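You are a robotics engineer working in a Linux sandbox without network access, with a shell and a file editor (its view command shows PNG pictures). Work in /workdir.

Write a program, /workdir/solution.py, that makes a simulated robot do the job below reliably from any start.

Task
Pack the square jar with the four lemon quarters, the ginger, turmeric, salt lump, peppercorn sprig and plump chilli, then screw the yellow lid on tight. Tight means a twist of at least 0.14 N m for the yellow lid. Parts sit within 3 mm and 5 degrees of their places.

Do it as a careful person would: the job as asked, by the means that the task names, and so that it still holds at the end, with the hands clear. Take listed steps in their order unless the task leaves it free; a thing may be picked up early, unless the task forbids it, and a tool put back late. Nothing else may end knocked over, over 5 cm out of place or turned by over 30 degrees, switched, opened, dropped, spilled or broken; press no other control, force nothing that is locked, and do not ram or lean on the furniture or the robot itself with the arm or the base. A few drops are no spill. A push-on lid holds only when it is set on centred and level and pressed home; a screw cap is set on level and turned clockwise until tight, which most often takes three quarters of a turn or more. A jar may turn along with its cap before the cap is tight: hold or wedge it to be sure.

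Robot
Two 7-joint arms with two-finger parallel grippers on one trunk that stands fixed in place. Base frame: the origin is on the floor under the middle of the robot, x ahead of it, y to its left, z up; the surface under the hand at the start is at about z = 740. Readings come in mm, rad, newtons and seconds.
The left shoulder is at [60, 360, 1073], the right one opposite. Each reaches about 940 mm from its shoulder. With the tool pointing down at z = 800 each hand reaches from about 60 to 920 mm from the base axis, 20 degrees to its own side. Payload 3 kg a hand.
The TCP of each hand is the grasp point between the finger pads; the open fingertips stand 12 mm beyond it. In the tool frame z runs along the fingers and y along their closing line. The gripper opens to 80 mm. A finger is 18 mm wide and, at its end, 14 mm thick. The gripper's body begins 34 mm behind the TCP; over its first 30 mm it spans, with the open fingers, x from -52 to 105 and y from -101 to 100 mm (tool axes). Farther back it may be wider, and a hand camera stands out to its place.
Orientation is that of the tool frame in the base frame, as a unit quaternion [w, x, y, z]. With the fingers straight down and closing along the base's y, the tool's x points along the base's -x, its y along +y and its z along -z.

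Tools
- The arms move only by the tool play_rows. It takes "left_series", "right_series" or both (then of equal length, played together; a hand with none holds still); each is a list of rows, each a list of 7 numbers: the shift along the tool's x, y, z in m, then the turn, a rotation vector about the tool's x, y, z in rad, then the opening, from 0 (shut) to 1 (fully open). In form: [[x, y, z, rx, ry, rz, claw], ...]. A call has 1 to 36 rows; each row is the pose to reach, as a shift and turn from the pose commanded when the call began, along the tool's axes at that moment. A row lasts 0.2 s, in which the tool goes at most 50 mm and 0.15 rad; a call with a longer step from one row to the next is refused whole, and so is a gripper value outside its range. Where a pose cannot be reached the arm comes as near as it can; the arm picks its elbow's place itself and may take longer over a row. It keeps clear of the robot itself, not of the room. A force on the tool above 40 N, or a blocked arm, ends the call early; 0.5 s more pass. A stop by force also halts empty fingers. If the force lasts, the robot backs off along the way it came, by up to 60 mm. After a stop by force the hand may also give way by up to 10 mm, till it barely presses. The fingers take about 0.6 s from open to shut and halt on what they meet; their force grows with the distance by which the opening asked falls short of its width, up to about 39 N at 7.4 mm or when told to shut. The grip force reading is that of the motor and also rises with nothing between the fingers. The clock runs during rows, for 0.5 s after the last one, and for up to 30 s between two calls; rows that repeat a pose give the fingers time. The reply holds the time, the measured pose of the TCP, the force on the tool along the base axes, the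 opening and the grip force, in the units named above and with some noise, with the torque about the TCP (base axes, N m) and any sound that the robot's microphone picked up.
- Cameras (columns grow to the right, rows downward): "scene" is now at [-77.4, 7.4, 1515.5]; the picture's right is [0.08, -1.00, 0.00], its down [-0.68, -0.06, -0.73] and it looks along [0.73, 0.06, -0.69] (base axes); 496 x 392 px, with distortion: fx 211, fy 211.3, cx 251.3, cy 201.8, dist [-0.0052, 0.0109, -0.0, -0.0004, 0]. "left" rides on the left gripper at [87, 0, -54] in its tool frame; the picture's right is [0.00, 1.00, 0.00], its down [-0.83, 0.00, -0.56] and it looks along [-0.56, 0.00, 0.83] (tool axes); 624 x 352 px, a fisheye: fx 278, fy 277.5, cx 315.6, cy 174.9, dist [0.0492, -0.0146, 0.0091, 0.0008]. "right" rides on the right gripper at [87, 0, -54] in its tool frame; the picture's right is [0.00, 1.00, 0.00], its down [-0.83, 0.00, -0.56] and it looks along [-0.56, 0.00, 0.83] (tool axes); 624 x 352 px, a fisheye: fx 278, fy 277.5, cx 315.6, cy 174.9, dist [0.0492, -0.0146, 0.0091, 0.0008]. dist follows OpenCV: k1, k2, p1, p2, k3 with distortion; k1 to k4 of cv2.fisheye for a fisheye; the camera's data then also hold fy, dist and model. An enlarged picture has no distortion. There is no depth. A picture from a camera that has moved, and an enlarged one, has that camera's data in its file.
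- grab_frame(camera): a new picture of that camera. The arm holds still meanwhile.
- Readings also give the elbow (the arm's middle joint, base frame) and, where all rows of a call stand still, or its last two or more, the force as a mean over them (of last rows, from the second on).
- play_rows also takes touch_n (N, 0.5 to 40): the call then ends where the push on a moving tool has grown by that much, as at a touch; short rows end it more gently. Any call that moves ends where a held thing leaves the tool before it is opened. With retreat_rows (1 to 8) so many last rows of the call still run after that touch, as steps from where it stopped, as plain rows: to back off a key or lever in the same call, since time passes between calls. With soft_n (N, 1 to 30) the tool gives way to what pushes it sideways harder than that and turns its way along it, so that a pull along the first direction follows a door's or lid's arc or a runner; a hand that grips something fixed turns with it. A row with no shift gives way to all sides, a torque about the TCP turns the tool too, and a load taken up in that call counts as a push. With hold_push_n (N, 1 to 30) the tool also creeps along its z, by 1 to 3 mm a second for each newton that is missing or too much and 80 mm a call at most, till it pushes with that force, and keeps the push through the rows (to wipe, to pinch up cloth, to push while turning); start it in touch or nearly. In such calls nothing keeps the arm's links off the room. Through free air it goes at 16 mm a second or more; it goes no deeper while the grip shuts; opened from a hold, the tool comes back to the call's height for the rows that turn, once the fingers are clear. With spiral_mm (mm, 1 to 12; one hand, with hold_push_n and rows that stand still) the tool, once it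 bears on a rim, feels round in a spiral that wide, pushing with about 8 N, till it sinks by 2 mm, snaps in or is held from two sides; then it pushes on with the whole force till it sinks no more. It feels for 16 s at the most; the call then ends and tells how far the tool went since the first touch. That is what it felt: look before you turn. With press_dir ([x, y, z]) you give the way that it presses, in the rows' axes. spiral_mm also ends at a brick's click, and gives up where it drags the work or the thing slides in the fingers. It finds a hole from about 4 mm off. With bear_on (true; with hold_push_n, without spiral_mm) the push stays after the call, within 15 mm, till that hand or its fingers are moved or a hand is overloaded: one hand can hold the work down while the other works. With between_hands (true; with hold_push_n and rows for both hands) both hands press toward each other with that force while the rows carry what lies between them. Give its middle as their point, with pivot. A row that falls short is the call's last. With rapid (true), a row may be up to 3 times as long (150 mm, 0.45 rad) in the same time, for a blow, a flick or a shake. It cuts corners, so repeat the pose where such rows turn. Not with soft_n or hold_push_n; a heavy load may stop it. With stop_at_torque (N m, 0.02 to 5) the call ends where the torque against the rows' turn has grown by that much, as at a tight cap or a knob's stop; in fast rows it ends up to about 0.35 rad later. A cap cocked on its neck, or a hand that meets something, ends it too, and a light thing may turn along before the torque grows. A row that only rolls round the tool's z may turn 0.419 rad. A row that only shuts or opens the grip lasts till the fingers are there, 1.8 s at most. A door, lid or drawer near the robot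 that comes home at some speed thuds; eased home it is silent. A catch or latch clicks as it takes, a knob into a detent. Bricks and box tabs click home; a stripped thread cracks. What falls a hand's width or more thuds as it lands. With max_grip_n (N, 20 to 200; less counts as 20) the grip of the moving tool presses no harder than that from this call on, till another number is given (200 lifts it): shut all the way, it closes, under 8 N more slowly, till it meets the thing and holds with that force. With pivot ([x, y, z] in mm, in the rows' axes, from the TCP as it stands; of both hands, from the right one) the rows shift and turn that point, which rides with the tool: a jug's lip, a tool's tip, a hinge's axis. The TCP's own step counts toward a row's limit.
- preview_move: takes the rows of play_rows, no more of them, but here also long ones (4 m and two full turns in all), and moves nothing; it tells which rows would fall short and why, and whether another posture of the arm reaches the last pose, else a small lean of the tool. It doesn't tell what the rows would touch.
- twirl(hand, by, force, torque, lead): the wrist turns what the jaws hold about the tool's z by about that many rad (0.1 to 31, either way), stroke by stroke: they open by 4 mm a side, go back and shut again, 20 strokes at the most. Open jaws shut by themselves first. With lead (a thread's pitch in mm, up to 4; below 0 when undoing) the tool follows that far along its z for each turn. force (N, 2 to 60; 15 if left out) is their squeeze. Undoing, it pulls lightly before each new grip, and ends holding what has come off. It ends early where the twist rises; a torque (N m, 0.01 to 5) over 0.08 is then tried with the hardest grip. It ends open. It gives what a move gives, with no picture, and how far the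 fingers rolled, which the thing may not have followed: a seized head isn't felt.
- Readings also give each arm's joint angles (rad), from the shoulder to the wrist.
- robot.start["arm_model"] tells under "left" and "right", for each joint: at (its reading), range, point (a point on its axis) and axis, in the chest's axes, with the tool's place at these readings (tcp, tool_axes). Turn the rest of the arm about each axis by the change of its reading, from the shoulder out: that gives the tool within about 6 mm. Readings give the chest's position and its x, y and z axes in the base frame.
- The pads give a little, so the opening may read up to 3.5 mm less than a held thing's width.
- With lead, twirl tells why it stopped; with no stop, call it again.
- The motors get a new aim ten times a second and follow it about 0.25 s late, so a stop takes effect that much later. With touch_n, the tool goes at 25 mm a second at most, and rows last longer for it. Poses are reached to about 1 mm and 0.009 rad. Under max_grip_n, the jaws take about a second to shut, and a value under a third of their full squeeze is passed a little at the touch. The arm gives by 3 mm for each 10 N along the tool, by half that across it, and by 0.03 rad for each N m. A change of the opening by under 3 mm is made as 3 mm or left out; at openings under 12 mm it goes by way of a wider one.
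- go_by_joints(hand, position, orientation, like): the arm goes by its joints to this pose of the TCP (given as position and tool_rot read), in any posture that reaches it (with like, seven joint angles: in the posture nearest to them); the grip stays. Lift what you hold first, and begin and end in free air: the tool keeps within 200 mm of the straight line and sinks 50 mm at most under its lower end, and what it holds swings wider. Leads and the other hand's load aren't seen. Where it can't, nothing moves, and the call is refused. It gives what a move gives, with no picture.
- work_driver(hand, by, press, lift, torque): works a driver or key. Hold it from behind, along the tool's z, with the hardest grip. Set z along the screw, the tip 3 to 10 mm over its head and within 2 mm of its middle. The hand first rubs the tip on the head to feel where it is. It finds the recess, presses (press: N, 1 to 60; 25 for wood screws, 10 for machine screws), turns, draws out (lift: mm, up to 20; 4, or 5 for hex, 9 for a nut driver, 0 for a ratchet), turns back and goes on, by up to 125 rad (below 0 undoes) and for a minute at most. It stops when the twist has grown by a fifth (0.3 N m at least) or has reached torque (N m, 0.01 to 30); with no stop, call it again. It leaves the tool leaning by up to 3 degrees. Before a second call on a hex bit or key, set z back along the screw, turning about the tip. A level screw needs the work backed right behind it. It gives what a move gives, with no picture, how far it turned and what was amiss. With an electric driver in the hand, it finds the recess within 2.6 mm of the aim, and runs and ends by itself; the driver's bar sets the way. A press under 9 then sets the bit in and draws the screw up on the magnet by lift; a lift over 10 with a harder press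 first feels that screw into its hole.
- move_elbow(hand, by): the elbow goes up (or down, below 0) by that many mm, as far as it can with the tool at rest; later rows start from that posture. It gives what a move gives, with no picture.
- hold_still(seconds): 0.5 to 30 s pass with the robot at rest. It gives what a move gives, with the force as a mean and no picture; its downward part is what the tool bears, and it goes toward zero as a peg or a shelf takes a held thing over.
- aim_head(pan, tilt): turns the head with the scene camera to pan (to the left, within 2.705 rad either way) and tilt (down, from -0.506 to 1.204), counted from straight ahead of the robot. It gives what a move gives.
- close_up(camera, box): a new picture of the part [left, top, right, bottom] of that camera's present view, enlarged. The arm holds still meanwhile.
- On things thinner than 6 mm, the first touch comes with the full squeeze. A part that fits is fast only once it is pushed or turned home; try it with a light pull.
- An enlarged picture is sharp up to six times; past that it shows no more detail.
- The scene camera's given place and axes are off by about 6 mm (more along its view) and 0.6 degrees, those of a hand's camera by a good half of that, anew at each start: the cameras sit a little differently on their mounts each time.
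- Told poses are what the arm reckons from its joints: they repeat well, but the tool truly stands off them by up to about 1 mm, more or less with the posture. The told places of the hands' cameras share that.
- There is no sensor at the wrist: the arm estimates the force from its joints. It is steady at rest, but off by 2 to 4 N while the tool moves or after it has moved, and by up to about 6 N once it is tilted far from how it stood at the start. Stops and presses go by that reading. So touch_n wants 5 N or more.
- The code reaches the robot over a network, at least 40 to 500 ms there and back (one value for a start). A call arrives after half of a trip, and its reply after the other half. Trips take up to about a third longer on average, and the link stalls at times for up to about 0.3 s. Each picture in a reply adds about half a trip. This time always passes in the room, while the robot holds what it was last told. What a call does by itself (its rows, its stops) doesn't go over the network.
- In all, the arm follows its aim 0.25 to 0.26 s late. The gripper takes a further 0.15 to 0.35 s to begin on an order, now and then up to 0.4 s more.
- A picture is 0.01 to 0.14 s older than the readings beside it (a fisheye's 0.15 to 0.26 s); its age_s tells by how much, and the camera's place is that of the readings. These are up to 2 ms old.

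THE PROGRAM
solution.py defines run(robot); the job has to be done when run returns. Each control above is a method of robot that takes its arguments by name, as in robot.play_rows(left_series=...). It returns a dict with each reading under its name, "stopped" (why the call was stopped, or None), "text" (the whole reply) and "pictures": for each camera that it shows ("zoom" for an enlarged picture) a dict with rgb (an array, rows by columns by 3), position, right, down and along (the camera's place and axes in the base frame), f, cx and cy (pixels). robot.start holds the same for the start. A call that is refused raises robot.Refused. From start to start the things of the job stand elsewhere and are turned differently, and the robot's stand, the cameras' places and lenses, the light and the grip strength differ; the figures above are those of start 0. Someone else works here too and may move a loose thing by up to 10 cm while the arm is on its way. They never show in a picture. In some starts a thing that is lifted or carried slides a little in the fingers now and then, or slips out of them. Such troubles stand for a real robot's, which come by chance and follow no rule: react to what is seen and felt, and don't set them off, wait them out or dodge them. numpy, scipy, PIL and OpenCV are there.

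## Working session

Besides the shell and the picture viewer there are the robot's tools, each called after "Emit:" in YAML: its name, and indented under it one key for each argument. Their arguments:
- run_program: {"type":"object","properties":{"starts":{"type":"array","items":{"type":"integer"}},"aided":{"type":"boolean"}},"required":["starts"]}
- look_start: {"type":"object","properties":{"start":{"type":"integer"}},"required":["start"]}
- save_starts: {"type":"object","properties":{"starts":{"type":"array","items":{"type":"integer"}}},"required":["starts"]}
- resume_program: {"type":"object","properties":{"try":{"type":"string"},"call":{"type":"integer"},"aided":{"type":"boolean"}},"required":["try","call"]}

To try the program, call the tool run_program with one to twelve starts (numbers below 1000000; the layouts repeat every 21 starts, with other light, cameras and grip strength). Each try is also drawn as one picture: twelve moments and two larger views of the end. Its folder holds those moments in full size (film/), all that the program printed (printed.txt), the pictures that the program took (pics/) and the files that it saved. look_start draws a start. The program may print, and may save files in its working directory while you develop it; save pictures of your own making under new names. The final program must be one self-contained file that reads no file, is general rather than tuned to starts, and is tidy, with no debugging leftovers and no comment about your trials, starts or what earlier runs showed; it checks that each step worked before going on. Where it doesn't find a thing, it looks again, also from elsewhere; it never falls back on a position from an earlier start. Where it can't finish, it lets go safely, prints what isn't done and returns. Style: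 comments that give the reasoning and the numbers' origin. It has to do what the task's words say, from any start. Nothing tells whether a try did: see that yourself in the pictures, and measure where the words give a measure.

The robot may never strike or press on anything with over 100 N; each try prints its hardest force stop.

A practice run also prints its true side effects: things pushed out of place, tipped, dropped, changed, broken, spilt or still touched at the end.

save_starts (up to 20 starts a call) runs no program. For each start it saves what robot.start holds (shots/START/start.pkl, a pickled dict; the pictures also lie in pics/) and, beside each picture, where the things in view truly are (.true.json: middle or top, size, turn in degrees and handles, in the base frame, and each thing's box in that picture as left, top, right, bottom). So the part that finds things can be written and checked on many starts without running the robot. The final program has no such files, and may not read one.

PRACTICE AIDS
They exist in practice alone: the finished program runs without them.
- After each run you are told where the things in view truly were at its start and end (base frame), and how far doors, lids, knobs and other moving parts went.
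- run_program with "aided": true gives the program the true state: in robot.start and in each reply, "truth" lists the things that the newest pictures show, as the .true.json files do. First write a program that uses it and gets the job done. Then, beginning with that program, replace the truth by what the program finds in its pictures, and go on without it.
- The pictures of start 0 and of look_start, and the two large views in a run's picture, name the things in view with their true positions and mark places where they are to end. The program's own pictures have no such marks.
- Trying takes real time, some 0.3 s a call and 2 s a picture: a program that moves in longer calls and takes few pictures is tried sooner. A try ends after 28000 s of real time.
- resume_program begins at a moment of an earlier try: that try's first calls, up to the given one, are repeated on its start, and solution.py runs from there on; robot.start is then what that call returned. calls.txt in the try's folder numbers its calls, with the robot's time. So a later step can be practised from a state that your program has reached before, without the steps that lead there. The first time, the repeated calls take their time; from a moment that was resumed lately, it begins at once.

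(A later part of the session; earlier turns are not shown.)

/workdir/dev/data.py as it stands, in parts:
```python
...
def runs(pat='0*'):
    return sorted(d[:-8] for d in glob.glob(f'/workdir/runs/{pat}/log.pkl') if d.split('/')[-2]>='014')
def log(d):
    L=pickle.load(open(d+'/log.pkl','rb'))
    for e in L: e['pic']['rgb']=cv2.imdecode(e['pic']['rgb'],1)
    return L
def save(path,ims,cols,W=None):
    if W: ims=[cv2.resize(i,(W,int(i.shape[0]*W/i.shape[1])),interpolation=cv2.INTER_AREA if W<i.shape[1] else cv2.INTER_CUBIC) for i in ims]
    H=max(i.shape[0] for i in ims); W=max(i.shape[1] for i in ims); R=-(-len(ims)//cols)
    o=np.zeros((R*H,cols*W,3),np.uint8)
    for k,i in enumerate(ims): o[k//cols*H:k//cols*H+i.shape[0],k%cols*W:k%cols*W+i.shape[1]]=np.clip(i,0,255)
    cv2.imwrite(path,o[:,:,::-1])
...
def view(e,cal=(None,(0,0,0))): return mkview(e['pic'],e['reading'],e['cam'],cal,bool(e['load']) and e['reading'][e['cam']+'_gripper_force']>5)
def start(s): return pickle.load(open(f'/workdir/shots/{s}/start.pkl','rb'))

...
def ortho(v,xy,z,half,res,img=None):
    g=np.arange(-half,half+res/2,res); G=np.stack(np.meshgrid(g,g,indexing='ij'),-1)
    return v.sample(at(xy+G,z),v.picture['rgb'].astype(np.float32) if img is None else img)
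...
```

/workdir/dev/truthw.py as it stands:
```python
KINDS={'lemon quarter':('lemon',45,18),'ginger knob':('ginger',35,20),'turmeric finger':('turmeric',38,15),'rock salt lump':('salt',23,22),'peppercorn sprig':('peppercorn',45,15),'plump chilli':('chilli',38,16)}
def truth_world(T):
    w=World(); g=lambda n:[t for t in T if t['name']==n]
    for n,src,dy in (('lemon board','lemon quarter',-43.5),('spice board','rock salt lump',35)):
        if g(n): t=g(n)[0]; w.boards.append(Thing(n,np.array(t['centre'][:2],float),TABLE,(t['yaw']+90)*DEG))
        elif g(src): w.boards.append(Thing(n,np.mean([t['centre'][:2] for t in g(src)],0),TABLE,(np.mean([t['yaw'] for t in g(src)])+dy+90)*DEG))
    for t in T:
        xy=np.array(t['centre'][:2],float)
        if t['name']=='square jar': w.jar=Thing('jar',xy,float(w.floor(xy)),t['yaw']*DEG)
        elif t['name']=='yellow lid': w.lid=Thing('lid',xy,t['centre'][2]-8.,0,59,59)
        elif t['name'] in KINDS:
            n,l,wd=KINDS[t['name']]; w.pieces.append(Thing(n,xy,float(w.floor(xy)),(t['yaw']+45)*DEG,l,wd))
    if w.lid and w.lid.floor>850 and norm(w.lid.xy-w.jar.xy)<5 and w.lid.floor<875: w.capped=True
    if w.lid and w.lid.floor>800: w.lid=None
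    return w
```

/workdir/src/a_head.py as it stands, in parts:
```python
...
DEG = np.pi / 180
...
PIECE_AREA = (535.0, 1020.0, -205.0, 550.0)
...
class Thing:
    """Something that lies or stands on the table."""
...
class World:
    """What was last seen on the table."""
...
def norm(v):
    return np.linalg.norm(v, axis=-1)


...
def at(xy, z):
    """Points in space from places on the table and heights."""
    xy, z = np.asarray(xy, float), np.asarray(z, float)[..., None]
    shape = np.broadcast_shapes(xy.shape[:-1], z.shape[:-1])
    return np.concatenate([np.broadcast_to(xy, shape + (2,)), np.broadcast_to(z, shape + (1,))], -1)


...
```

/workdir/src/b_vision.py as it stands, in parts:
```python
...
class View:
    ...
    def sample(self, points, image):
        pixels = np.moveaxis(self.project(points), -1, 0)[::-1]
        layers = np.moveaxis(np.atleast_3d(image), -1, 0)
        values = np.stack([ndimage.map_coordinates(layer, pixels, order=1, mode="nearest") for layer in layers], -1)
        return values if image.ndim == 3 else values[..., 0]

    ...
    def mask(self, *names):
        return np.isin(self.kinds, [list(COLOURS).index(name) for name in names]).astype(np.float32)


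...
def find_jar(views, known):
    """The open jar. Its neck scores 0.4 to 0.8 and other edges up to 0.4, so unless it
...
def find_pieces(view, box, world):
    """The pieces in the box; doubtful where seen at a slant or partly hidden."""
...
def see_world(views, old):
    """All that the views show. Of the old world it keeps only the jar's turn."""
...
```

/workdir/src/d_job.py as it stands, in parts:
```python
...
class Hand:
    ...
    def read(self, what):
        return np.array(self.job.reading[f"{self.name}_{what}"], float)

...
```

```bash
cd /workdir && for d in runs/017_start*; do echo "== $d"; grep -E "Trying|!!!|BELIEVED|moved|lemon at|put_back|held lid|lid set|^end|move_jar|\] (play_rows|go_by)" $d/out.txt | cut -c1-220 | sed 's/the force on the tool changed by as much as was asked.*/touch/; s/the torque grew by.*/torque/'; done
```

```text
== runs/017_start10
held lid [ 0.3  0.  -1.4] -2.0041246149933176
   [485] play_rows ['slide', 'set_lid', 'step'] stopped in row 20 (left hand): touch
lid set True [-0.3 -0.2  0.1] [ 1.1  0.1 -1.7]
   [491] moved yellow lid [771.0, 113.0, 956.0] -> [768.0, 113.0, 867.0] yaw -70.0 -69.0 tilt 0
   [626] play_rows ['stroke', 'screw', 'g'] stopped in row 3 (left hand): torque
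   [633] play_rows ['stroke', 'screw', 'g'] stopped in row 3 (left hand): torque
   [648] moved yellow lid [767.0, 112.0, 867.0] -> [767.0, 112.0, 863.0] yaw -69.0 -71.0 tilt 0
end 659.3 cpu 49 [('turmer', 780.0), ('lemon ', 769.0), ('plump ', 790.0), ('ginger', 774.0), ('rock s', 785.0), ('pepper', 804.0)]
== runs/017_start12
       survey #12  jar 0.7/3 | lid 1.1 | tur 3.0 | gin 2.9 | sal 2.7 | chi 1.7 | pep 0.5 | lem 2.1 | lem 3.5 | lem 3.7 | sal 305.3 !!![ 958.8 -203. ] boards ['0.06', '0.05'] jar 0.52
       survey #16  jar 1.0/3 | lid 1.2 | tur 2.3 | gin 4.2 | sal 3.3 | chi 2.3 | pep 0.9 | lem 3.0 | lem 3.9 | sal 204.4 !!![ 833.9 -206.1] | sal 351.4 !!![1008.8 -205.3] boards ['0.07', '0.04'] jar 0.51
       survey #20  jar 0.8/3 | lid 2.7 | tur 2.2 | gin 3.6 | sal 3.3 | chi 2.3 | pep 1.5 | lem 3.9 | sal 308.7 !!![ 960.  -208.2] boards ['0.06', '0.04'] jar 0.51
       survey #40  jar 0.8/3 | lid 1.5 | chi 1.2 | sal 338.3 !!![ 875.1 -203.9] boards ['0.07', '0.04'] jar 0.51
Trying again: the salt is no longer there
[478] #49 move_jar [804.3 134.9] [792. 132.]
   [507] moved square jar [804.0, 135.0, 804.0] -> [792.0, 132.0, 804.0] yaw -114.0 -113.0 tilt 0
held lid [ 0.6  0.  -1.3] -1.305115617285341
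   [560] play_rows ['slide', 'set_lid', 'step'] stopped in row 21 (left hand): touch
lid set True [0.2 0.1 0.2] [ 0.1  2.3 -0.3]
   [566] moved yellow lid [794.0, 132.0, 957.0] -> [793.0, 133.0, 867.0] yaw -70.0 -69.0 tilt 0
       survey #59 capped jar 2.5/2 | sal 370.3 !!![ 964.1 -207.4] boards ['0.08', '0.04'] jar 0.00
   [707] play_rows ['stroke', 'screw', 'g'] stopped in row 3 (left hand): torque
   [724] moved yellow lid [793.0, 133.0, 867.0] -> [793.0, 133.0, 863.0] yaw -69.0 -70.0 tilt 0
end 735.0 cpu 73 [('lemon ', 752.0), ('lemon ', 755.0), ('lemon ', 769.0), ('lemon ', 762.0), ('pepper', 800.0), ('turmer', 772.0), ('plump ', 792.0), ('rock s', 784.0), ('ginger', 780.0)]
== runs/017_start13
[350] #36 move_jar [741.2  91.7] [756.  96.]
   [376] moved square jar [742.0, 93.0, 804.0] -> [757.0, 96.0, 804.0] yaw -86.0 -86.0 tilt 0
held lid [ 1.3  0.  -1.8] -0.14277047045927516
   [527] play_rows ['slide', 'set_lid', 'step'] stopped in row 20 (left hand): touch
lid set True [-0.4  0.   0.5] [2.8 1.2 1. ]
   [537] moved yellow lid [757.0, 95.0, 958.0] -> [756.0, 96.0, 867.0] yaw -67.0 -67.0 tilt 0
   [686] play_rows ['stroke', 'screw', 'g'] stopped in row 3 (left hand): torque
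   [703] moved yellow lid [757.0, 97.0, 867.0] -> [758.0, 97.0, 863.0] yaw -67.0 -67.0 tilt 0
end 715.3 cpu 55 [('rock s', 783.0), ('turmer', 782.0), ('lemon ', 752.0), ('lemon ', 755.0), ('lemon ', 765.0), ('lemon ', 766.0), ('pepper', 803.0), ('ginger', 769.0), ('plump ', 799.0)]
== runs/017_start14
       survey #8  jar 0.9/-2 | lid 1.8 | chi 1.8 | pep 1.5 | sal 1.8 | gin 2.7 | lem 3.9 | tur 2.1 | lem 3.7 | lem 3.1 | lem 3.1 | sal 467.8 !!![750. 420.] boards ['0.11', '0.04'] jar 0.51
       survey #40  jar 1.2/-2 | lid 0.8 | chi 2.3 | sal 319.4 !!![ 836.4 -207.7] boards ['0.09', '0.04'] jar 0.53
Trying again: the salt is no longer there
held lid [ 1.2  0.  -1.6] -2.9602895197168753
   [502] play_rows ['slide', 'set_lid', 'step'] stopped in row 21 (left hand): touch
lid set True [-0.4  0.3  0.5] [-0.6 -2.1  1.3]
   [508] moved yellow lid [799.0, 122.0, 956.0] -> [798.0, 123.0, 867.0] yaw -108.0 -108.0 tilt 0
   [660] play_rows ['stroke', 'screw', 'g'] stopped in row 5 (left hand): torque
   [667] play_rows ['stroke', 'screw', 'g'] stopped in row 2 (left hand): torque
   [682] moved yellow lid [798.0, 123.0, 867.0] -> [798.0, 122.0, 863.0] yaw -108.0 -110.0 tilt 0
end 692.5 cpu 71 [('turmer', 786.0), ('ginger', 774.0), ('lemon ', 753.0), ('lemon ', 755.0), ('plump ', 792.0), ('pepper', 801.0), ('rock s', 780.0)]
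== runs/017_start15
[340] #36 move_jar [807.1 102.4] [780. 120.]
   [367] moved square jar [807.0, 104.0, 804.0] -> [781.0, 120.0, 804.0] yaw -102.0 -102.0 tilt 0
held lid [ 0.3  0.  -1.1] -0.785467668738196
   [507] play_rows ['slide', 'set_lid', 'step'] stopped in row 21 (left hand): touch
lid set True [ 0.5 -0.4  0.3] [-1.9  0.3 -2.4]
   [512] moved yellow lid [783.0, 119.0, 955.0] -> [783.0, 121.0, 867.0] yaw -143.0 -143.0 tilt 0
   [654] play_rows ['stroke', 'screw', 'g'] stopped in row 3 (left hand): torque
   [670] moved yellow lid [783.0, 121.0, 867.0] -> [784.0, 121.0, 863.0] yaw -143.0 -144.0 tilt 0
[673] #58 move_jar [784.5 119.3] [807.1 102.4]
   [696] moved yellow lid [784.0, 121.0, 863.0] -> [808.0, 102.0, 863.0] yaw -144.0 -145.0 tilt 0
   [696] moved square jar [784.0, 121.0, 804.0] -> [808.0, 102.0, 804.0] yaw -103.0 -103.0 tilt 0
end 706.4 cpu 67 [('plump ', 796.0), ('lemon ', 769.0), ('ginger', 772.0), ('pepper', 794.0), ('rock s', 781.0), ('turmer', 781.0)]
== runs/017_start17
[358] #36 move_jar [774.7  88.6] [780. 108.]
   [384] moved square jar [777.0, 89.0, 804.0] -> [779.0, 109.0, 804.0] yaw -80.0 -81.0 tilt 0
held lid [ 1.8  0.  -2.4] -2.0402261240403563
   [538] play_rows ['slide', 'set_lid', 'step'] stopped in row 20 (left hand): touch
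lid set True [ 0.4 -0.4  0.2] [-0.2  1.5  1.3]
   [546] moved yellow lid [779.0, 109.0, 957.0] -> [779.0, 109.0, 867.0] yaw -64.0 -63.0 tilt 0
   [682] play_rows ['stroke', 'screw', 'g'] stopped in row 3 (left hand): torque
   [710] moved yellow lid [780.0, 108.0, 867.0] -> [780.0, 108.0, 863.0] yaw -63.0 -64.0 tilt 0
       survey #58 capped jar 3.2/7 | sal 400.3 !!![1015.5 -210.6] boards ['0.08', '0.39'] jar 0.00
end 721.0 cpu 67 [('pepper', 792.0), ('ginger', 784.0), ('turmer', 783.0), ('lemon ', 755.0), ('plump ', 799.0), ('rock s', 789.0)]
== runs/017_start18
held lid [ 1.7  0.  -2.4] -1.9067341031205975
   [483] play_rows ['slide', 'set_lid', 'step'] stopped in row 13 (left hand): touch
lid set True [-0.1 -0.1  7.9] [-0.1  0.6  1.6]
   [490] moved yellow lid [794.0, 132.0, 957.0] -> [794.0, 133.0, 867.0] yaw -81.0 -81.0 tilt 0
   [647] moved yellow lid [794.0, 132.0, 867.0] -> [794.0, 132.0, 863.0] yaw -80.0 -79.0 tilt 0
end 658.1 cpu 52 [('plump ', 780.0), ('lemon ', 761.0), ('lemon ', 754.0), ('lemon ', 757.0), ('lemon ', 765.0), ('rock s', 777.0), ('pepper', 798.0), ('turmer', 774.0), ('ginger', 779.0)]
== runs/017_start19
[352] #36 move_jar [800.9 110.1] [816. 120.]
   [379] moved square jar [801.0, 110.0, 804.0] -> [815.0, 119.0, 804.0] yaw -90.0 -90.0 tilt 0
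       survey #47  jar 0.5/0 | lid 1.1 | sal 334.0 !!![ 924.1 -206.9] boards ['0.09', '0.05'] jar 0.54
Trying again: the salt is no longer there
[536] #52 move_jar [815.6 119.1] [804. 120.]
   [563] moved square jar [815.0, 119.0, 804.0] -> [804.0, 119.0, 804.0] yaw -90.0 -89.0 tilt 0
held lid [ 0.4  0.  -1.8] -1.2778876743925487
   [617] play_rows ['slide', 'set_lid', 'step'] stopped in row 21 (left hand): touch
lid set True [ 0.3 -0.3  0.5] [0.6 0.  2. ]
   [623] moved square jar [804.0, 119.0, 804.0] -> [808.0, 114.0, 804.0] yaw -89.0 -89.0 tilt 0
   [623] moved yellow lid [804.0, 119.0, 958.0] -> [808.0, 114.0, 867.0] yaw -82.0 -82.0 tilt 0
   [762] play_rows ['stroke', 'screw', 'g'] stopped in row 3 (left hand): torque
   [768] play_rows ['stroke', 'screw', 'g'] stopped in row 3 (left hand): torque
   [785] moved yellow lid [808.0, 114.0, 867.0] -> [807.0, 113.0, 863.0] yaw -82.0 -84.0 tilt 0
end 795.6 cpu 78 [('pepper', 795.0), ('lemon ', 766.0), ('ginger', 776.0), ('turmer', 773.0), ('rock s', 780.0), ('plump ', 787.0)]
== runs/017_start20
       survey #8  jar 1.1/2 | lid 1.1 | pep 1.3 | chi 1.5 | sal 1.7 | gin 2.6 | lem 3.4 | tur 2.0 | lem 3.7 | lem 2.7 | lem 3.3 | sal 307.9 !!![ 989.9 -205.7] boards ['0.07', '0.13'] jar 0.41
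held lid [1.3 0.  2.7] -2.507104457018147
   [502] play_rows ['slide', 'set_lid', 'step'] stopped in row 19 (left hand): touch
lid set True [ 0.4 -0.2  1.7] [ 0.6 -1.2  1.2]
   [508] moved yellow lid [745.0, 89.0, 954.0] -> [745.0, 89.0, 867.0] yaw -109.0 -109.0 tilt 0
   [662] play_rows ['stroke', 'screw', 'g'] stopped in row 3 (left hand): torque
   [678] moved yellow lid [747.0, 89.0, 867.0] -> [747.0, 90.0, 863.0] yaw -109.0 -108.0 tilt 0
end 690.1 cpu 51 [('ginger', 776.0), ('turmer', 775.0), ('pepper', 803.0), ('lemon ', 756.0), ('lemon ', 754.0), ('lemon ', 767.0), ('rock s', 784.0), ('plump ', 794.0)]
== runs/017_start22
       survey #12  jar 1.3/1 | lid 1.1 | gin 5.3 | tur 2.4 | lem 2.9 | lem 3.6 | sal 5.3 | lem 2.7 | chi 2.5 | pep 3.1 | sal 130.0 !!![ 856.2 -205.9] boards ['0.06', '0.04'] jar 0.62
       survey #16  jar 0.3/1 | lid 1.1 | gin 4.1 | tur 2.2 | sal 4.1 | lem 3.3 | lem 2.7 | chi 2.3 | pep 1.9 | sal 154.6 !!![ 909.6 -205.7] boards ['0.08', '0.05'] jar 0.61
       survey #24  jar 2.8/1 | lid 1.0 | gin 5.9 | tur 4.1 | sal 6.8 | chi 3.9 | pep 5.5 | sal 140.5 !!![ 878.6 -208.2] | sal 123.5 !!![ 842.9 -202.8] boards ['0.09', '0.04'] jar 0.64
       survey #28  jar 0.4/1 | lid 0.6 | tur 2.3 | sal 3.5 | chi 1.7 | pep 1.1 | sal 126.5 !!![ 834.1 -207.3] boards ['0.07', '0.04'] jar 0.58
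[360] #36 move_jar [808.8  74.2] [804.  96.]
   [380] play_rows ['slide', 'move_jar', 'g'] stopped in row 1 (left hand): touch
   [388] moved square jar [808.0, 74.0, 804.0] -> [804.0, 98.0, 804.0] yaw -70.0 -70.0 tilt 0
       survey #39  jar 0.2/1 | lid 1.1 | chi 2.3 | pep 1.9 | sal 297.8 !!![ 926.7 -206.6] boards ['0.06', '0.04'] jar 0.51
Trying again: the salt is no longer there
held lid [ 0.7  0.  -1.4] -2.1644363590950046
   [587] play_rows ['slide', 'set_lid', 'step'] stopped in row 19 (left hand): touch
lid set True [-0.1  0.2  0.5] [ 0.4 -1.2  1.7]
   [594] moved yellow lid [804.0, 98.0, 956.0] -> [804.0, 98.0, 867.0] yaw -63.0 -63.0 tilt 0
   [731] play_rows ['stroke', 'screw', 'g'] stopped in row 4 (left hand): torque
   [737] play_rows ['stroke', 'screw', 'g'] stopped in row 3 (left hand): torque
   [755] moved yellow lid [804.0, 96.0, 867.0] -> [804.0, 95.0, 863.0] yaw -63.0 -65.0 tilt 0
end 765.8 cpu 77 [('ginger', 782.0), ('pepper', 804.0), ('turmer', 786.0), ('plump ', 806.0), ('rock s', 786.0), ('lemon ', 762.0)]
== runs/017_start6
[458] #46 move_jar [794.7 125.4] [780. 120.]
   [487] moved square jar [795.0, 125.0, 804.0] -> [780.0, 119.0, 804.0] yaw -102.0 -103.0 tilt 0
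held lid [ 1.2  0.  -1.4] -1.3237687869968546
   [542] play_rows ['slide', 'set_lid', 'step'] stopped in row 21 (left hand): touch
lid set True [-0.6  0.3  0.5] [0.2 0.  0. ]
   [549] moved yellow lid [780.0, 119.0, 958.0] -> [773.0, 122.0, 867.0] yaw -81.0 -81.0 tilt 0
   [549] moved square jar [780.0, 119.0, 804.0] -> [773.0, 122.0, 804.0] yaw -103.0 -103.0 tilt 0
   [703] play_rows ['stroke', 'screw', 'g'] stopped in row 3 (left hand): torque
   [719] moved yellow lid [773.0, 122.0, 867.0] -> [773.0, 123.0, 863.0] yaw -81.0 -82.0 tilt 0
end 731.3 cpu 58 [('turmer', 781.0), ('pepper', 798.0), ('rock s', 784.0), ('ginger', 773.0), ('lemon ', 773.0), ('plump ', 799.0)]
== runs/017_start9
held lid [ 2.4  0.  -3.9] 1.559725232466655
   [505] play_rows ['slide', 'set_lid', 'step'] stopped in row 16 (left hand): touch
lid set True [0.8 0.2 4.7] [1.1 1.  1.7]
   [513] moved yellow lid [773.0, 98.0, 957.0] -> [776.0, 101.0, 867.0] yaw -108.0 -107.0 tilt 0
   [658] play_rows ['stroke', 'screw', 'g'] stopped in row 2 (left hand): torque
   [674] moved yellow lid [776.0, 101.0, 867.0] -> [776.0, 101.0, 863.0] yaw -107.0 -107.0 tilt 0
end 684.6 cpu 71 [('ginger', 782.0), ('lemon ', 754.0), ('lemon ', 754.0), ('lemon ', 771.0), ('lemon ', 760.0), ('plump ', 792.0), ('turmer', 770.0), ('rock s', 783.0), ('pepper', 810.0)]
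```

```bash
cd /workdir && cat > solution.py <<'E'
def run(robot):
    r=robot.start
    print({k:r[k] for k in ('time_s','right_gripper_width','right_gripper_force','right_position')})
    r=robot.hold_still(seconds=0.5)
    print(r['text'])
E
```

```text
(no output)
```

Emit:
resume_program:
  try: "017_start15"
  call: 126

```text
start 15: the program ran to its end; ended at 281 s after 1 calls; force stops 0; side effects: pj turmeric is still touched; picture: runs/018_start15/film.png
truly, at the start (base frame, mm): square jar middle [807.0, 104.0, 804.0], turned -102.0 degrees; lemon quarter middle [739.0, 351.0, 759.0], turned -42.0 degrees; lemon quarter middle [749.0, 271.0, 759.0], turned -17.0 degrees; lemon quarter middle [834.0, 367.0, 759.0], turned -25.0 degrees; lemon quarter middle [844.0, 292.0, 759.0], turned -50.0 degrees; ginger knob middle [719.0, 0.0, 759.0], turned -63.0 degrees; turmeric finger middle [706.0, -82.0, 758.0], turned -48.0 degrees; rock salt lump middle [773.0, -55.0, 759.0], turned -138.0 degrees; peppercorn sprig middle [840.0, -22.0, 757.0], turned -53.0 degrees; plump chilli middle [821.0, -117.0, 757.0], turned -55.0 degrees; yellow lid middle [705.0, 124.0, 748.0], turned -129.0 degrees; spice board middle [774.0, -54.0, 745.0], turned -103.0 degrees
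truly, at the end (base frame, mm): square jar middle [807.0, 104.0, 804.0], turned -102.0 degrees; lemon quarter middle [791.0, 97.0, 754.0], turned 136.0 degrees; lemon quarter middle [816.0, 100.0, 754.0], turned 92.0 degrees; lemon quarter middle [799.0, 123.0, 759.0], turned 49.0 degrees; lemon quarter middle [818.0, 110.0, 765.0], turned 68.0 degrees; ginger knob middle [796.0, 98.0, 772.0], turned 95.0 degrees; turmeric finger middle [706.0, -83.0, 758.0], turned -49.0 degrees; rock salt lump middle [773.0, -55.0, 759.0], turned -138.0 degrees; peppercorn sprig middle [840.0, -22.0, 757.0], turned -53.0 degrees; plump chilli middle [821.0, -117.0, 757.0], turned -55.0 degrees; yellow lid middle [705.0, 124.0, 748.0], turned -129.0 degrees; spice board middle [774.0, -54.0, 745.0], turned -103.0 degrees; lemon board middle [792.0, 326.0, 745.0], turned -77.0 degrees
{'time_s': 280.2, 'right_gripper_width': 13.5, 'right_gripper_force': 20.5, 'right_position': [704.8, -86.7, 766.8]}
time_s: 281.3
left_position: [480.1, 520.1, 1080.5]
left_tool_rot: [0.117, 0.457, 0.88, -0.06]
left_force: [-0.4, -0.4, -1.0]
left_mean force: [-0.41, -0.4, -1.1]
left_ft_torque: [-0.11, 0.02, -0.15]
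left_gripper_width: 80.0
left_gripper_force: 0.1
left_joint angles: [-0.496, -0.323, 0.04, 2.412, 0.319, 1.035, -1.576]
left_elbow: [42.0, 347.0, 1399.1]
right_position: [704.8, -86.7, 766.8]
right_tool_rot: [0.001, 0.966, -0.008, 0.258]
right_force: [-0.5, -0.7, 1.2]
right_mean force: [-0.46, -0.71, 1.34]
right_ft_torque: [0.12, -0.12, 0.03]
right_gripper_width: 13.1
right_gripper_force: 20.5
right_joint angles: [0.721, 0.874, -0.356, 1.854, -0.264, -0.007, -2.311]
right_elbow: [298.0, -189.0, 1216.1]
chest position: [-0.0, -0.0, 1073.1]
chest axes: [[1.0, 0.0, 0.0], [0.0, 1.0, 0.0], [0.0, 0.0, 1.0]]
head pan, tilt: [0.037, 0.646]
```

Emit:
resume_program:
  try: "017_start15"
  call: 131

```text
start 15: the program ran to its end; ended at 291 s after 1 calls; force stops 0; side effects: pj turmeric broken; pj turmeric is still touched; picture: runs/019_start15/film.png
truly, at the start (base frame, mm): square jar middle [807.0, 104.0, 804.0], turned -102.0 degrees; lemon quarter middle [739.0, 351.0, 759.0], turned -42.0 degrees; lemon quarter middle [749.0, 271.0, 759.0], turned -17.0 degrees; lemon quarter middle [834.0, 367.0, 759.0], turned -25.0 degrees; lemon quarter middle [844.0, 292.0, 759.0], turned -50.0 degrees; ginger knob middle [719.0, 0.0, 759.0], turned -63.0 degrees; turmeric finger middle [706.0, -82.0, 758.0], turned -48.0 degrees; rock salt lump middle [773.0, -55.0, 759.0], turned -138.0 degrees; peppercorn sprig middle [840.0, -22.0, 757.0], turned -53.0 degrees; plump chilli middle [821.0, -117.0, 757.0], turned -55.0 degrees; yellow lid middle [705.0, 124.0, 748.0], turned -129.0 degrees; spice board middle [774.0, -54.0, 745.0], turned -103.0 degrees
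truly, at the end (base frame, mm): square jar middle [807.0, 104.0, 804.0], turned -102.0 degrees; turmeric finger middle [809.0, 102.0, 884.0], turned 134.0 degrees; rock salt lump middle [773.0, -55.0, 759.0], turned -138.0 degrees; peppercorn sprig middle [840.0, -22.0, 757.0], turned -53.0 degrees; yellow lid middle [705.0, 124.0, 748.0], turned -129.0 degrees; spice board middle [774.0, -54.0, 745.0], turned -103.0 degrees; lemon board middle [792.0, 326.0, 745.0], turned -77.0 degrees
{'time_s': 290.4, 'right_gripper_width': 12.8, 'right_gripper_force': 21.2, 'right_position': [801.4, 100.0, 886.7]}
time_s: 291.4
left_position: [480.1, 520.1, 1080.5]
left_tool_rot: [0.117, 0.457, 0.88, -0.06]
left_force: [-1.2, -0.4, -1.4]
left_mean force: [-1.27, -0.4, -1.42]
left_ft_torque: [-0.13, -0.23, 0.04]
left_gripper_width: 80.0
left_gripper_force: 0.0
left_joint angles: [-0.494, -0.323, 0.04, 2.412, 0.318, 1.035, -1.576]
left_elbow: [42.2, 347.0, 1398.7]
right_position: [801.4, 100.1, 886.7]
right_tool_rot: [0.409, -0.246, 0.871, 0.117]
right_force: [1.1, -2.5, 3.0]
right_mean force: [1.07, -2.42, 2.94]
right_ft_torque: [-0.07, 0.16, -0.01]
right_gripper_width: 12.8
right_gripper_force: 20.8
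right_joint angles: [0.557, 1.08, -0.003, 1.229, -0.01, -0.045, 0.017]
right_elbow: [330.0, -192.2, 1149.0]
chest position: [-0.0, -0.0, 1073.1]
chest axes: [[1.0, 0.0, 0.0], [0.0, 1.0, 0.0], [0.0, 0.0, 1.0]]
head pan, tilt: [0.037, 0.646]
```

Emit:
resume_program:
  try: "017_start15"
  call: 133

```text
start 15: the program ran to its end; ended at 294 s after 1 calls; force stops 0; side effects: pj turmeric broken; picture: runs/020_start15/film.png
truly, at the start (base frame, mm): square jar middle [807.0, 104.0, 804.0], turned -102.0 degrees; lemon quarter middle [739.0, 351.0, 759.0], turned -42.0 degrees; lemon quarter middle [749.0, 271.0, 759.0], turned -17.0 degrees; lemon quarter middle [834.0, 367.0, 759.0], turned -25.0 degrees; lemon quarter middle [844.0, 292.0, 759.0], turned -50.0 degrees; ginger knob middle [719.0, 0.0, 759.0], turned -63.0 degrees; turmeric finger middle [706.0, -82.0, 758.0], turned -48.0 degrees; rock salt lump middle [773.0, -55.0, 759.0], turned -138.0 degrees; peppercorn sprig middle [840.0, -22.0, 757.0], turned -53.0 degrees; plump chilli middle [821.0, -117.0, 757.0], turned -55.0 degrees; yellow lid middle [705.0, 124.0, 748.0], turned -129.0 degrees; spice board middle [774.0, -54.0, 745.0], turned -103.0 degrees
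truly, at the end (base frame, mm): square jar middle [807.0, 104.0, 804.0], turned -102.0 degrees; rock salt lump middle [773.0, -55.0, 759.0], turned -138.0 degrees; peppercorn sprig middle [840.0, -22.0, 757.0], turned -53.0 degrees; yellow lid middle [705.0, 124.0, 748.0], turned -129.0 degrees; spice board middle [774.0, -54.0, 745.0], turned -103.0 degrees; lemon board middle [792.0, 326.0, 745.0], turned -77.0 degrees
{'time_s': 292.7, 'right_gripper_width': 28.8, 'right_gripper_force': 0.0, 'right_position': [802.1, 100.3, 962.6]}
time_s: 293.8
left_position: [480.2, 520.0, 1080.5]
left_tool_rot: [0.117, 0.457, 0.88, -0.06]
left_force: [-1.0, -0.2, -1.3]
left_mean force: [-1.02, -0.32, -1.34]
left_ft_torque: [-0.13, -0.23, 0.02]
left_gripper_width: 80.0
left_gripper_force: 0.0
left_joint angles: [-0.494, -0.323, 0.04, 2.412, 0.318, 1.035, -1.576]
left_elbow: [42.2, 347.0, 1398.7]
right_position: [801.8, 100.1, 962.6]
right_tool_rot: [0.409, -0.246, 0.871, 0.117]
right_force: [-0.2, -1.7, -0.2]
right_mean force: [-0.15, -1.72, -0.18]
right_ft_torque: [0.07, -0.25, -0.06]
right_gripper_width: 28.8
right_gripper_force: 0.1
right_joint angles: [0.555, 0.93, -0.002, 1.295, -0.012, 0.038, 0.017]
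right_elbow: [316.9, -201.2, 1196.1]
chest position: [-0.0, -0.0, 1073.1]
chest axes: [[1.0, 0.0, 0.0], [0.0, 1.0, 0.0], [0.0, 0.0, 1.0]]
head pan, tilt: [0.037, 0.646]
```

```bash
cd /workdir && cat > solution.py <<'E'
def run(robot):
    def g(w,n=1,**k):
        r=robot.play_rows(right_series=[[0,0,0,0,0,0,w/80]]*n,**k)
        print('ask %.1f n%d -> t %.1f width %.1f force %.1f'%(w,n,r['time_s'],r['right_gripper_width'],r['right_gripper_force']),k,r['stopped'])
    print(robot.start['right_gripper_width'])
    g(25);g(20);g(17);g(14);g(14,3)
    for w in (13.5,13,12.5,12,11.5,11):
        g(20);g(w);g(w,3)
    g(12);g(12,3)
    g(20);g(12,max_grip_n=200);g(12,3)
    r=robot.play_rows(right_series=[[0,0,-0.01*i,0,0,0,12/80] for i in range(1,6)])
    print(r['right_gripper_width'],r['right_gripper_force'])
    r=robot.hold_still(seconds=15)
    print(r['right_gripper_width'],r['right_gripper_force'])
E
```

```text
(no output)
```

Emit:
resume_program:
  try: "017_start15"
  call: 125

```text
start 15: the program ran to its end; ended at 332 s after 30 calls; force stops 0; side effects: pj turmeric is still touched; picture: runs/021_start15/film.png
truly, at the start (base frame, mm): square jar middle [807.0, 104.0, 804.0], turned -102.0 degrees; lemon quarter middle [739.0, 351.0, 759.0], turned -42.0 degrees; lemon quarter middle [749.0, 271.0, 759.0], turned -17.0 degrees; lemon quarter middle [834.0, 367.0, 759.0], turned -25.0 degrees; lemon quarter middle [844.0, 292.0, 759.0], turned -50.0 degrees; ginger knob middle [719.0, 0.0, 759.0], turned -63.0 degrees; turmeric finger middle [706.0, -82.0, 758.0], turned -48.0 degrees; rock salt lump middle [773.0, -55.0, 759.0], turned -138.0 degrees; peppercorn sprig middle [840.0, -22.0, 757.0], turned -53.0 degrees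; plump chilli middle [821.0, -117.0, 757.0], turned -55.0 degrees; yellow lid middle [705.0, 124.0, 748.0], turned -129.0 degrees; spice board middle [774.0, -54.0, 745.0], turned -103.0 degrees
truly, at the end (base frame, mm): square jar middle [807.0, 104.0, 804.0], turned -102.0 degrees; lemon quarter middle [791.0, 97.0, 754.0], turned 136.0 degrees; lemon quarter middle [816.0, 100.0, 754.0], turned 92.0 degrees; lemon quarter middle [799.0, 123.0, 759.0], turned 49.0 degrees; lemon quarter middle [818.0, 110.0, 765.0], turned 68.0 degrees; ginger knob middle [796.0, 98.0, 772.0], turned 95.0 degrees; turmeric finger middle [680.0, -82.0, 801.0], turned -49.0 degrees; rock salt lump middle [773.0, -55.0, 759.0], turned -138.0 degrees; peppercorn sprig middle [840.0, -22.0, 757.0], turned -53.0 degrees; plump chilli middle [821.0, -117.0, 757.0], turned -55.0 degrees; yellow lid middle [705.0, 124.0, 748.0], turned -129.0 degrees; spice board middle [774.0, -54.0, 745.0], turned -103.0 degrees; lemon board middle [792.0, 326.0, 745.0], turned -77.0 degrees
37.3
ask 25.0 n1 -> t 280.0 width 25.3 force 0.1 {} None
ask 20.0 n1 -> t 281.0 width 20.3 force 0.1 {} None
ask 17.0 n1 -> t 282.3 width 17.3 force 0.1 {} None
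ask 14.0 n1 -> t 283.6 width 15.2 force 5.6 {} None
ask 14.0 n3 -> t 284.7 width 15.2 force 5.5 {} None
ask 20.0 n1 -> t 285.9 width 20.2 force 0.1 {} None
ask 13.5 n1 -> t 287.1 width 15.0 force 6.9 {} None
ask 13.5 n3 -> t 288.3 width 14.9 force 6.4 {} None
ask 20.0 n1 -> t 289.6 width 19.9 force 0.1 {} None
ask 13.0 n1 -> t 291.3 width 14.9 force 6.1 {} None
ask 13.0 n3 -> t 292.5 width 14.9 force 6.2 {} None
ask 20.0 n1 -> t 293.9 width 19.9 force 0.0 {} None
ask 12.5 n1 -> t 295.0 width 14.7 force 9.6 {} None
ask 12.5 n3 -> t 296.2 width 14.7 force 9.6 {} None
ask 20.0 n1 -> t 297.2 width 19.7 force 0.1 {} None
ask 12.0 n1 -> t 299.0 width 14.4 force 10.3 {} None
ask 12.0 n3 -> t 300.2 width 14.4 force 10.6 {} None
ask 20.0 n1 -> t 301.3 width 20.4 force 0.0 {} None
ask 11.5 n1 -> t 303.0 width 14.4 force 12.4 {} None
ask 11.5 n3 -> t 304.2 width 14.3 force 12.0 {} None
ask 20.0 n1 -> t 305.4 width 20.3 force 0.0 {} None
ask 11.0 n1 -> t 307.1 width 14.3 force 12.3 {} None
ask 11.0 n3 -> t 308.2 width 14.3 force 12.2 {} None
ask 12.0 n1 -> t 309.5 width 14.5 force 9.1 {} None
ask 12.0 n3 -> t 310.7 width 14.5 force 8.6 {} None
ask 20.0 n1 -> t 312.2 width 19.5 force 0.1 {} None
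ask 12.0 n1 -> t 313.2 width 14.5 force 10.9 {'max_grip_n': 200} None
ask 12.0 n3 -> t 314.4 width 14.4 force 10.9 {} None
14.4 11.0
14.4 11.3
```

```bash
cd /workdir && awk '$2>524 && $2<556' runs/017_start6/calls.txt; grep -B6 -A6 "held lid" runs/017_start6/out.txt | cut -c1-200;  grep -B4 -A6 "held lid" runs/017_start19/out.txt | cut -c1-200
cat > /tmp/gh.py <<'E'
exec(open('/workdir/dev/data.py').read())
ims=[]
for d,idx in (('017_start12',(12,16,20,40)),('017_start14',(8,40)),('017_start22',(24,)),('017_start19',(47,))):
    L=log('/workdir/runs/'+d)
    for n in idx:
        es=[e for e in L[max(0,n-4):n] if 'survey' in e['tags']]
        vs=[view(e,e['cal']) for e in es]
        w=see_world(vs,World())
        for v,e in zip(vs,es):
            for p in find_pieces(v,PIECE_AREA,w):
                if p.name=='salt' and (p.xy[1]<-180 or p.xy[1]>400):
                    print(d,n,e['cam'],e['station'],p.xy,'%.2f'%p.doubt)
                    a=ortho(v,p.xy,748,50,0.5); m=ortho(v,p.xy,748,50,0.5,v.mask('salt'))
                    ims+= [a,np.dstack([m*255]*3)]
save('/tmp/gh.png',ims,6)
E
python /tmp/gh.py
```

```text
235 524.4 s play_rows
236 524.6 s grab_frame
237 525.8 s play_rows
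238 527.7 s play_rows
239 529.9 s play_rows
240 531.9 s play_rows
241 532.1 s grab_frame
242 534.2 s go_by_joints
243 534.4 s grab_frame
244 535.9 s play_rows
245 536.8 s play_rows
246 541.6 s play_rows
247 542.9 s play_rows
248 544.4 s play_rows
249 547.9 s go_by_joints
250 549.2 s play_rows
251 549.4 s grab_frame
252 552.3 s go_by_joints
253 552.5 s grab_frame
       confirm jar 0.7/12 doubt 0.39 
   [487] moved square jar [795.0, 125.0, 804.0] -> [780.0, 119.0, 804.0] yaw -102.0 -103.0 tilt 0
       survey #51  jar 0.9/1 | lid 0.2 boards ['0.10', '0.04'] jar 0.46
[507] #51 fetch lid [663.2  93. ] left facing 45 lean 0 cost 0.0
       confirm lid 1.4 doubt 0.10 
       fetch width 58.0 58.0
held lid [ 1.2  0.  -1.4] -1.3237687869968546
       confirm jar 1.9/13 doubt 0.43 
   [542] play_rows ['slide', 'set_lid', 'step'] stopped in row 21 (left hand): the force on the tool changed by as much as was asked; the commanded pose now lies on the row's line, as far along as the
lid set True [-0.6  0.3  0.5] [0.2 0.  0. ]
   [549] moved yellow lid [780.0, 119.0, 958.0] -> [773.0, 122.0, 867.0] yaw -81.0 -81.0 tilt 0
   [549] moved square jar [780.0, 119.0, 804.0] -> [773.0, 122.0, 804.0] yaw -103.0 -103.0 tilt 0
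       survey #56 capped jar 2.4/1 boards ['0.07', '0.05'] jar 0.00
       survey #57  jar 0.8/-1 | lid 1.4 boards ['0.12', '0.03'] jar 0.48
[582] #57 fetch lid [696.8 117.2] left facing 210 lean 0 cost 0.0
       confirm lid 1.1 doubt 0.08 
       fetch width 58.1 58.1
held lid [ 0.4  0.  -1.8] -1.2778876743925487
       confirm jar 0.9/-1 doubt 0.32 
   [617] play_rows ['slide', 'set_lid', 'step'] stopped in row 21 (left hand): the force on the tool changed by as much as was asked; the commanded pose now lies on the row's line, as far along as the
lid set True [ 0.3 -0.3  0.5] [0.6 0.  2. ]
   [623] moved square jar [804.0, 119.0, 804.0] -> [808.0, 114.0, 804.0] yaw -89.0 -89.0 tilt 0
   [623] moved yellow lid [804.0, 119.0, 958.0] -> [808.0, 114.0, 867.0] yaw -82.0 -82.0 tilt 0
       survey #62 capped jar 3.0/-1 boards ['0.07', '0.05'] jar 0.00
017_start12 12 left front [ 958.82 -202.97] 7.29
017_start12 16 left front [ 833.87 -206.11] 6.05
017_start12 16 left front [1008.78 -205.27] 7.38
017_start12 20 left front [ 959.96 -208.21] 7.43
017_start12 40 left front [ 875.09 -203.87] 2.05
017_start14 8 left front [750.01 420.04] 1.66
017_start14 40 left front [ 836.38 -207.7 ] 4.55
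017_start22 24 left front [ 842.9  -202.77] 6.71
017_start22 24 left front [ 878.59 -208.24] 2.64
017_start19 47 left front [ 924.06 -206.91] 5.53
```

View /tmp/gh.png

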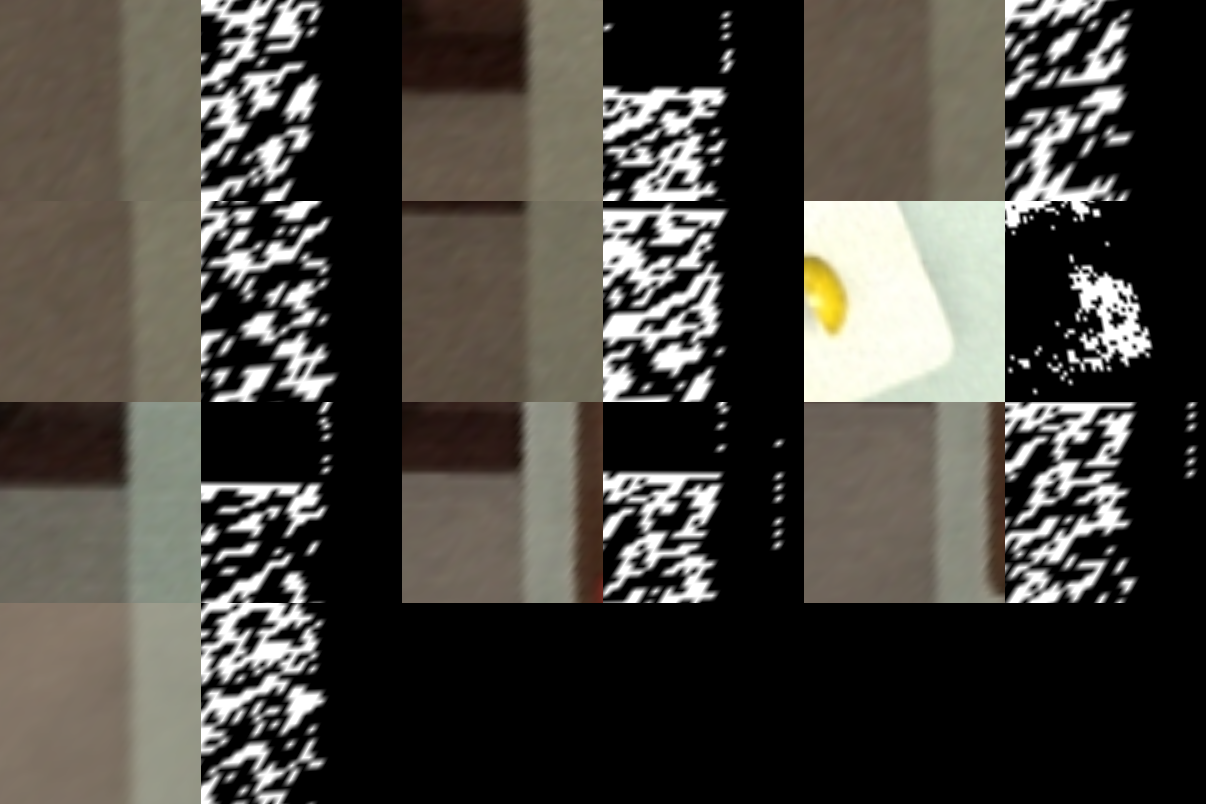

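```bash
cd /workdir && cat > dev/raw.py <<'E'
import numpy as np
from scipy.spatial.transform import Rotation
np.set_printoptions(precision=1,suppress=True,linewidth=200)
UP=np.array([0,0,1.]); DEG=np.pi/180
class R:
    def __init__(s,robot,h='left'): s.robot=robot; s.r=robot.start; s.h=h; s.op=0
    @property
    def p(s): return np.array(s.r[s.h+'_position'])
    @property
    def rot(s): return Rotation.from_quat(s.r[s.h+'_tool_rot'],scalar_first=True).as_matrix()
    def g(s,k): return np.array(s.r[s.h+'_'+k])
    def play(s,steps,**k):
        s.r=s.robot.play_rows(**{s.h+'_series':[[*(np.array(x[:3])/1000).tolist(),*map(float,x[3:]),s.op/80] for x in steps]},**k); return s.r['stopped']
    def slide(s,p,rot=None,step=30,**k):
        w=np.r_[s.rot.T@(p-s.p),Rotation.from_matrix(s.rot.T@(s.rot if rot is None else rot)).as_rotvec()]
        n=int(min(max(np.linalg.norm(w[:3])/step,np.linalg.norm(w[3:])/0.12),35))+1
        return s.play(np.linspace(0,w,n+1)[1:],**k)
    def grip(s,w,f=20): s.op=w; s.play([np.zeros(6)],max_grip_n=f)
    def truth(s,cam=None,names=('square jar','yellow lid')):
        T=s.robot.grab_frame(camera=cam or s.h)['truth']
        return {t['name']:t for t in T if t['name'] in names}
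    def say(s,tag,cam=None):
        T=s.truth(cam); print(tag,s.p,s.g('force'),s.g('gripper_width'),[(n[:3],t['centre'],t['yaw'],t['tilt']) for n,t in T.items()])
        return T
E
cat > /tmp/e1.py <<'E'
def run(robot):
    a=R(robot); rot=a.rot; T=a.say('start')
    lid=np.array(T['yellow lid']['centre']); jar=np.array(T['square jar']['centre'])
    p=a.p+np.r_[jar[:2]-lid[:2],867-lid[2]]
    print('ideal',p)
    p0=p.copy(); p[:2]=a.p[:2]+[0.8,0]
    a.slide(p+16*UP,rot); a.say('+16')
    print(a.slide(p-4*UP,rot,step=1,touch_n=6)); a.say('touch')
    a.grip(70.2); a.say('open')
    a.slide(np.r_[a.p[:2],963]); a.say('risen')
E
cat dev/raw.py /tmp/e1.py > solution.py
python - <<'E'
exec(open('/workdir/dev/data.py').read())
L=log('/workdir/runs/017_start6')
for e in L[51:56]:
    r=e['reading']; print(e['tags'][:3],r['time_s'],r['left_position'],r['left_tool_rot'],[(t['name'],t['centre']) for t in e['truth'] if 'lid' in t['name'] or 'jar' in t['name']])
    if 'set_lid' in e['tags'] and 'confirm' not in e['tags']:
        v=view(e,e['cal']); print(find_jar([v],Thing('jar',np.array([780,119.]))))
# table edge
for d in runs('017*'):
    L=log(d); e=[e for e in L if e['cam']=='right' and e['station']=='front'][0]; v=view(e,e['cal'])
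    ys=np.arange(-260,-150,1.); out=[]
    for x in (570,620,930,980):
        pr=v.sample(at(np.stack(np.meshgrid(np.arange(x-8,x+9.),ys,indexing='ij'),-1),740),v.logs).mean(0); out.append(ys[norm(pr[4:]-pr[:-4]).argmax()+2])
    xs=np.arange(490,580,1.); pr=v.sample(at(np.stack(np.meshgrid(xs,np.arange(40,100.),indexing='ij'),-1),740),v.logs).mean(1)
    print(d[-11:],out,xs[norm(pr[4:]-pr[:-4]).argmax()+2])
E
```

```text
['look', 'fetch', 'g'] 524.4 [663.0, 93.9, 823.9] [0.0, 0.924, 0.382, 0.001] [('square jar', [780.0, 119.0, 804.0]), ('yellow lid', [663.0, 93.0, 748.0])]
['look', 'set_lid', 'step'] 531.9 [663.6, 94.3, 962.7] [0.0, 0.924, 0.381, 0.001] [('square jar', [780.0, 119.0, 804.0]), ('yellow lid', [663.0, 93.0, 957.0])]
None
['look', 'set_lid', 'step'] 534.2 [780.4, 119.9, 963.3] [0.0, 0.867, 0.499, -0.001] [('square jar', [780.0, 119.0, 804.0]), ('yellow lid', [780.0, 119.0, 958.0])]
Thing(name='jar', xy=array([779.61, 120.9 ]), floor=740.0, angle=0.0, length=0.0, width=0.0, doubt=np.float64(0.4317229986190796))
['look', 'look_from', 'survey'] 549.2 [605.4, 270.3, 1100.1] [0.045, -0.002, 0.999, -0.001] [('square jar', [773.0, 122.0, 804.0]), ('yellow lid', [773.0, 122.0, 867.0])]
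['look', 'look_from', 'survey'] 552.3 [605.4, 270.5, 1100.0] [0.045, -0.003, 0.999, -0.001] [('square jar', [773.0, 122.0, 804.0]), ('yellow lid', [773.0, 122.0, 867.0])]
017_start10 [np.float64(-206.0), np.float64(-206.0), np.float64(-207.0), np.float64(-207.0)] 538.0
017_start12 [np.float64(-203.0), np.float64(-203.0), np.float64(-204.0), np.float64(-204.0)] 534.0
017_start13 [np.float64(-206.0), np.float64(-206.0), np.float64(-207.0), np.float64(-208.0)] 536.0
017_start14 [np.float64(-204.0), np.float64(-205.0), np.float64(-206.0), np.float64(-207.0)] 538.0
017_start15 [np.float64(-206.0), np.float64(-206.0), np.float64(-207.0), np.float64(-207.0)] 534.0
017_start17 [np.float64(-205.0), np.float64(-205.0), np.float64(-205.0), np.float64(-205.0)] 538.0
017_start18 [np.float64(-205.0), np.float64(-204.0), np.float64(-203.0), np.float64(-203.0)] 534.0
017_start19 [np.float64(-204.0), np.float64(-204.0), np.float64(-203.0), np.float64(-203.0)] 535.0
017_start20 [np.float64(-203.0), np.float64(-176.0), np.float64(-200.0), np.float64(-200.0)] 537.0
017_start22 [np.float64(-206.0), np.float64(-206.0), np.float64(-171.0), np.float64(-208.0)] 538.0
/017_start6 [np.float64(-206.0), np.float64(-206.0), np.float64(-206.0), np.float64(-207.0)] 534.0
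/017_start9 [np.float64(-206.0), np.float64(-206.0), np.float64(-205.0), np.float64(-205.0)] 535.0
```

Emit:
resume_program:
  try: "017_start6"
  call: 243
  aided: true

```text
start 6: the program ran to its end; ended at 543 s after 9 calls; force stops 0; side effects: none; picture: runs/022_start6/film.png
truly, at the start (base frame, mm): square jar middle [795.0, 125.0, 804.0], turned -102.0 degrees; lemon quarter middle [679.0, 351.0, 759.0], turned -42.0 degrees; lemon quarter middle [689.0, 271.0, 759.0], turned -17.0 degrees; lemon quarter middle [774.0, 368.0, 759.0], turned -25.0 degrees; lemon quarter middle [784.0, 293.0, 759.0], turned -50.0 degrees; ginger knob middle [688.0, -28.0, 759.0], turned -55.0 degrees; turmeric finger middle [686.0, -112.0, 758.0], turned -40.0 degrees; rock salt lump middle [749.0, -75.0, 759.0], turned -130.0 degrees; peppercorn sprig middle [811.0, -34.0, 757.0], turned -45.0 degrees; plump chilli middle [805.0, -131.0, 757.0], turned -47.0 degrees; yellow lid middle [663.0, 93.0, 748.0], turned -96.0 degrees; lemon board middle [732.0, 327.0, 745.0], turned -77.0 degrees; spice board middle [750.0, -74.0, 745.0], turned -95.0 degrees
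truly, at the end (base frame, mm): square jar middle [781.0, 119.0, 804.0], turned -104.0 degrees; yellow lid middle [781.0, 119.0, 867.0], turned -81.0 degrees; spice board middle [750.0, -74.0, 745.0], turned -95.0 degrees; lemon board middle [732.0, 327.0, 745.0], turned -77.0 degrees
start [780.3 119.7 962.7] [ 1.4 -0.3 -0.1] 58.0 [('squ', [780.0, 120.0, 804.0], -103.0, 0), ('yel', [779.0, 118.0, 957.0], -81.0, 0)]
ideal [781.3 121.7 872.7]
+16 [780.1 119.7 889. ] [ 1.5 -1.5 -0.3] 58.0 [('squ', [780.0, 120.0, 804.0], -103.0, 0), ('yel', [779.0, 119.0, 883.0], -81.0, 0)]
stopped in row 21 (left hand): the force on the tool changed by as much as was asked; the commanded pose now lies on the row's line, as far along as the tool got
touch [781.5 119.9 872.7] [1.1 0.  0.2] 58.0 [('squ', [781.0, 119.0, 804.0], -104.0, 0), ('yel', [781.0, 119.0, 867.0], -81.0, 0)]
open [781.5 119.9 872.7] [ 1.1 -0.1 -0.6] 70.0 [('squ', [781.0, 119.0, 804.0], -104.0, 0), ('yel', [781.0, 119.0, 867.0], -81.0, 0)]
risen [781.1 120.1 963.1] [ 0.6 -1.7  0.8] 70.0 [('squ', [781.0, 119.0, 804.0], -104.0, 0), ('yel', [781.0, 119.0, 867.0], -81.0, 0)]
```

```bash
cd /workdir && cat > /tmp/e1.py <<'E'
def run(robot):
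    a=R(robot); rot=a.rot; T=a.say('start')
    p=np.array([779.6,120.9,872.4])
    a.slide(p+30*UP,rot); a.slide(p+16*UP,rot); a.say('+16')
    print(a.slide(p-4*UP,rot,step=1,touch_n=6)); a.say('touch')
    a.grip(70.2); a.say('open')
    a.slide(np.r_[a.p[:2],963]); a.say('risen')
    a.r=robot.go_by_joints(hand='left',position=[605,270,1100],orientation=[0.045, -0.002, 0.999, -0.001]); a.say('front')
E
cat dev/raw.py /tmp/e1.py > solution.py
```

```text
(no output)
```

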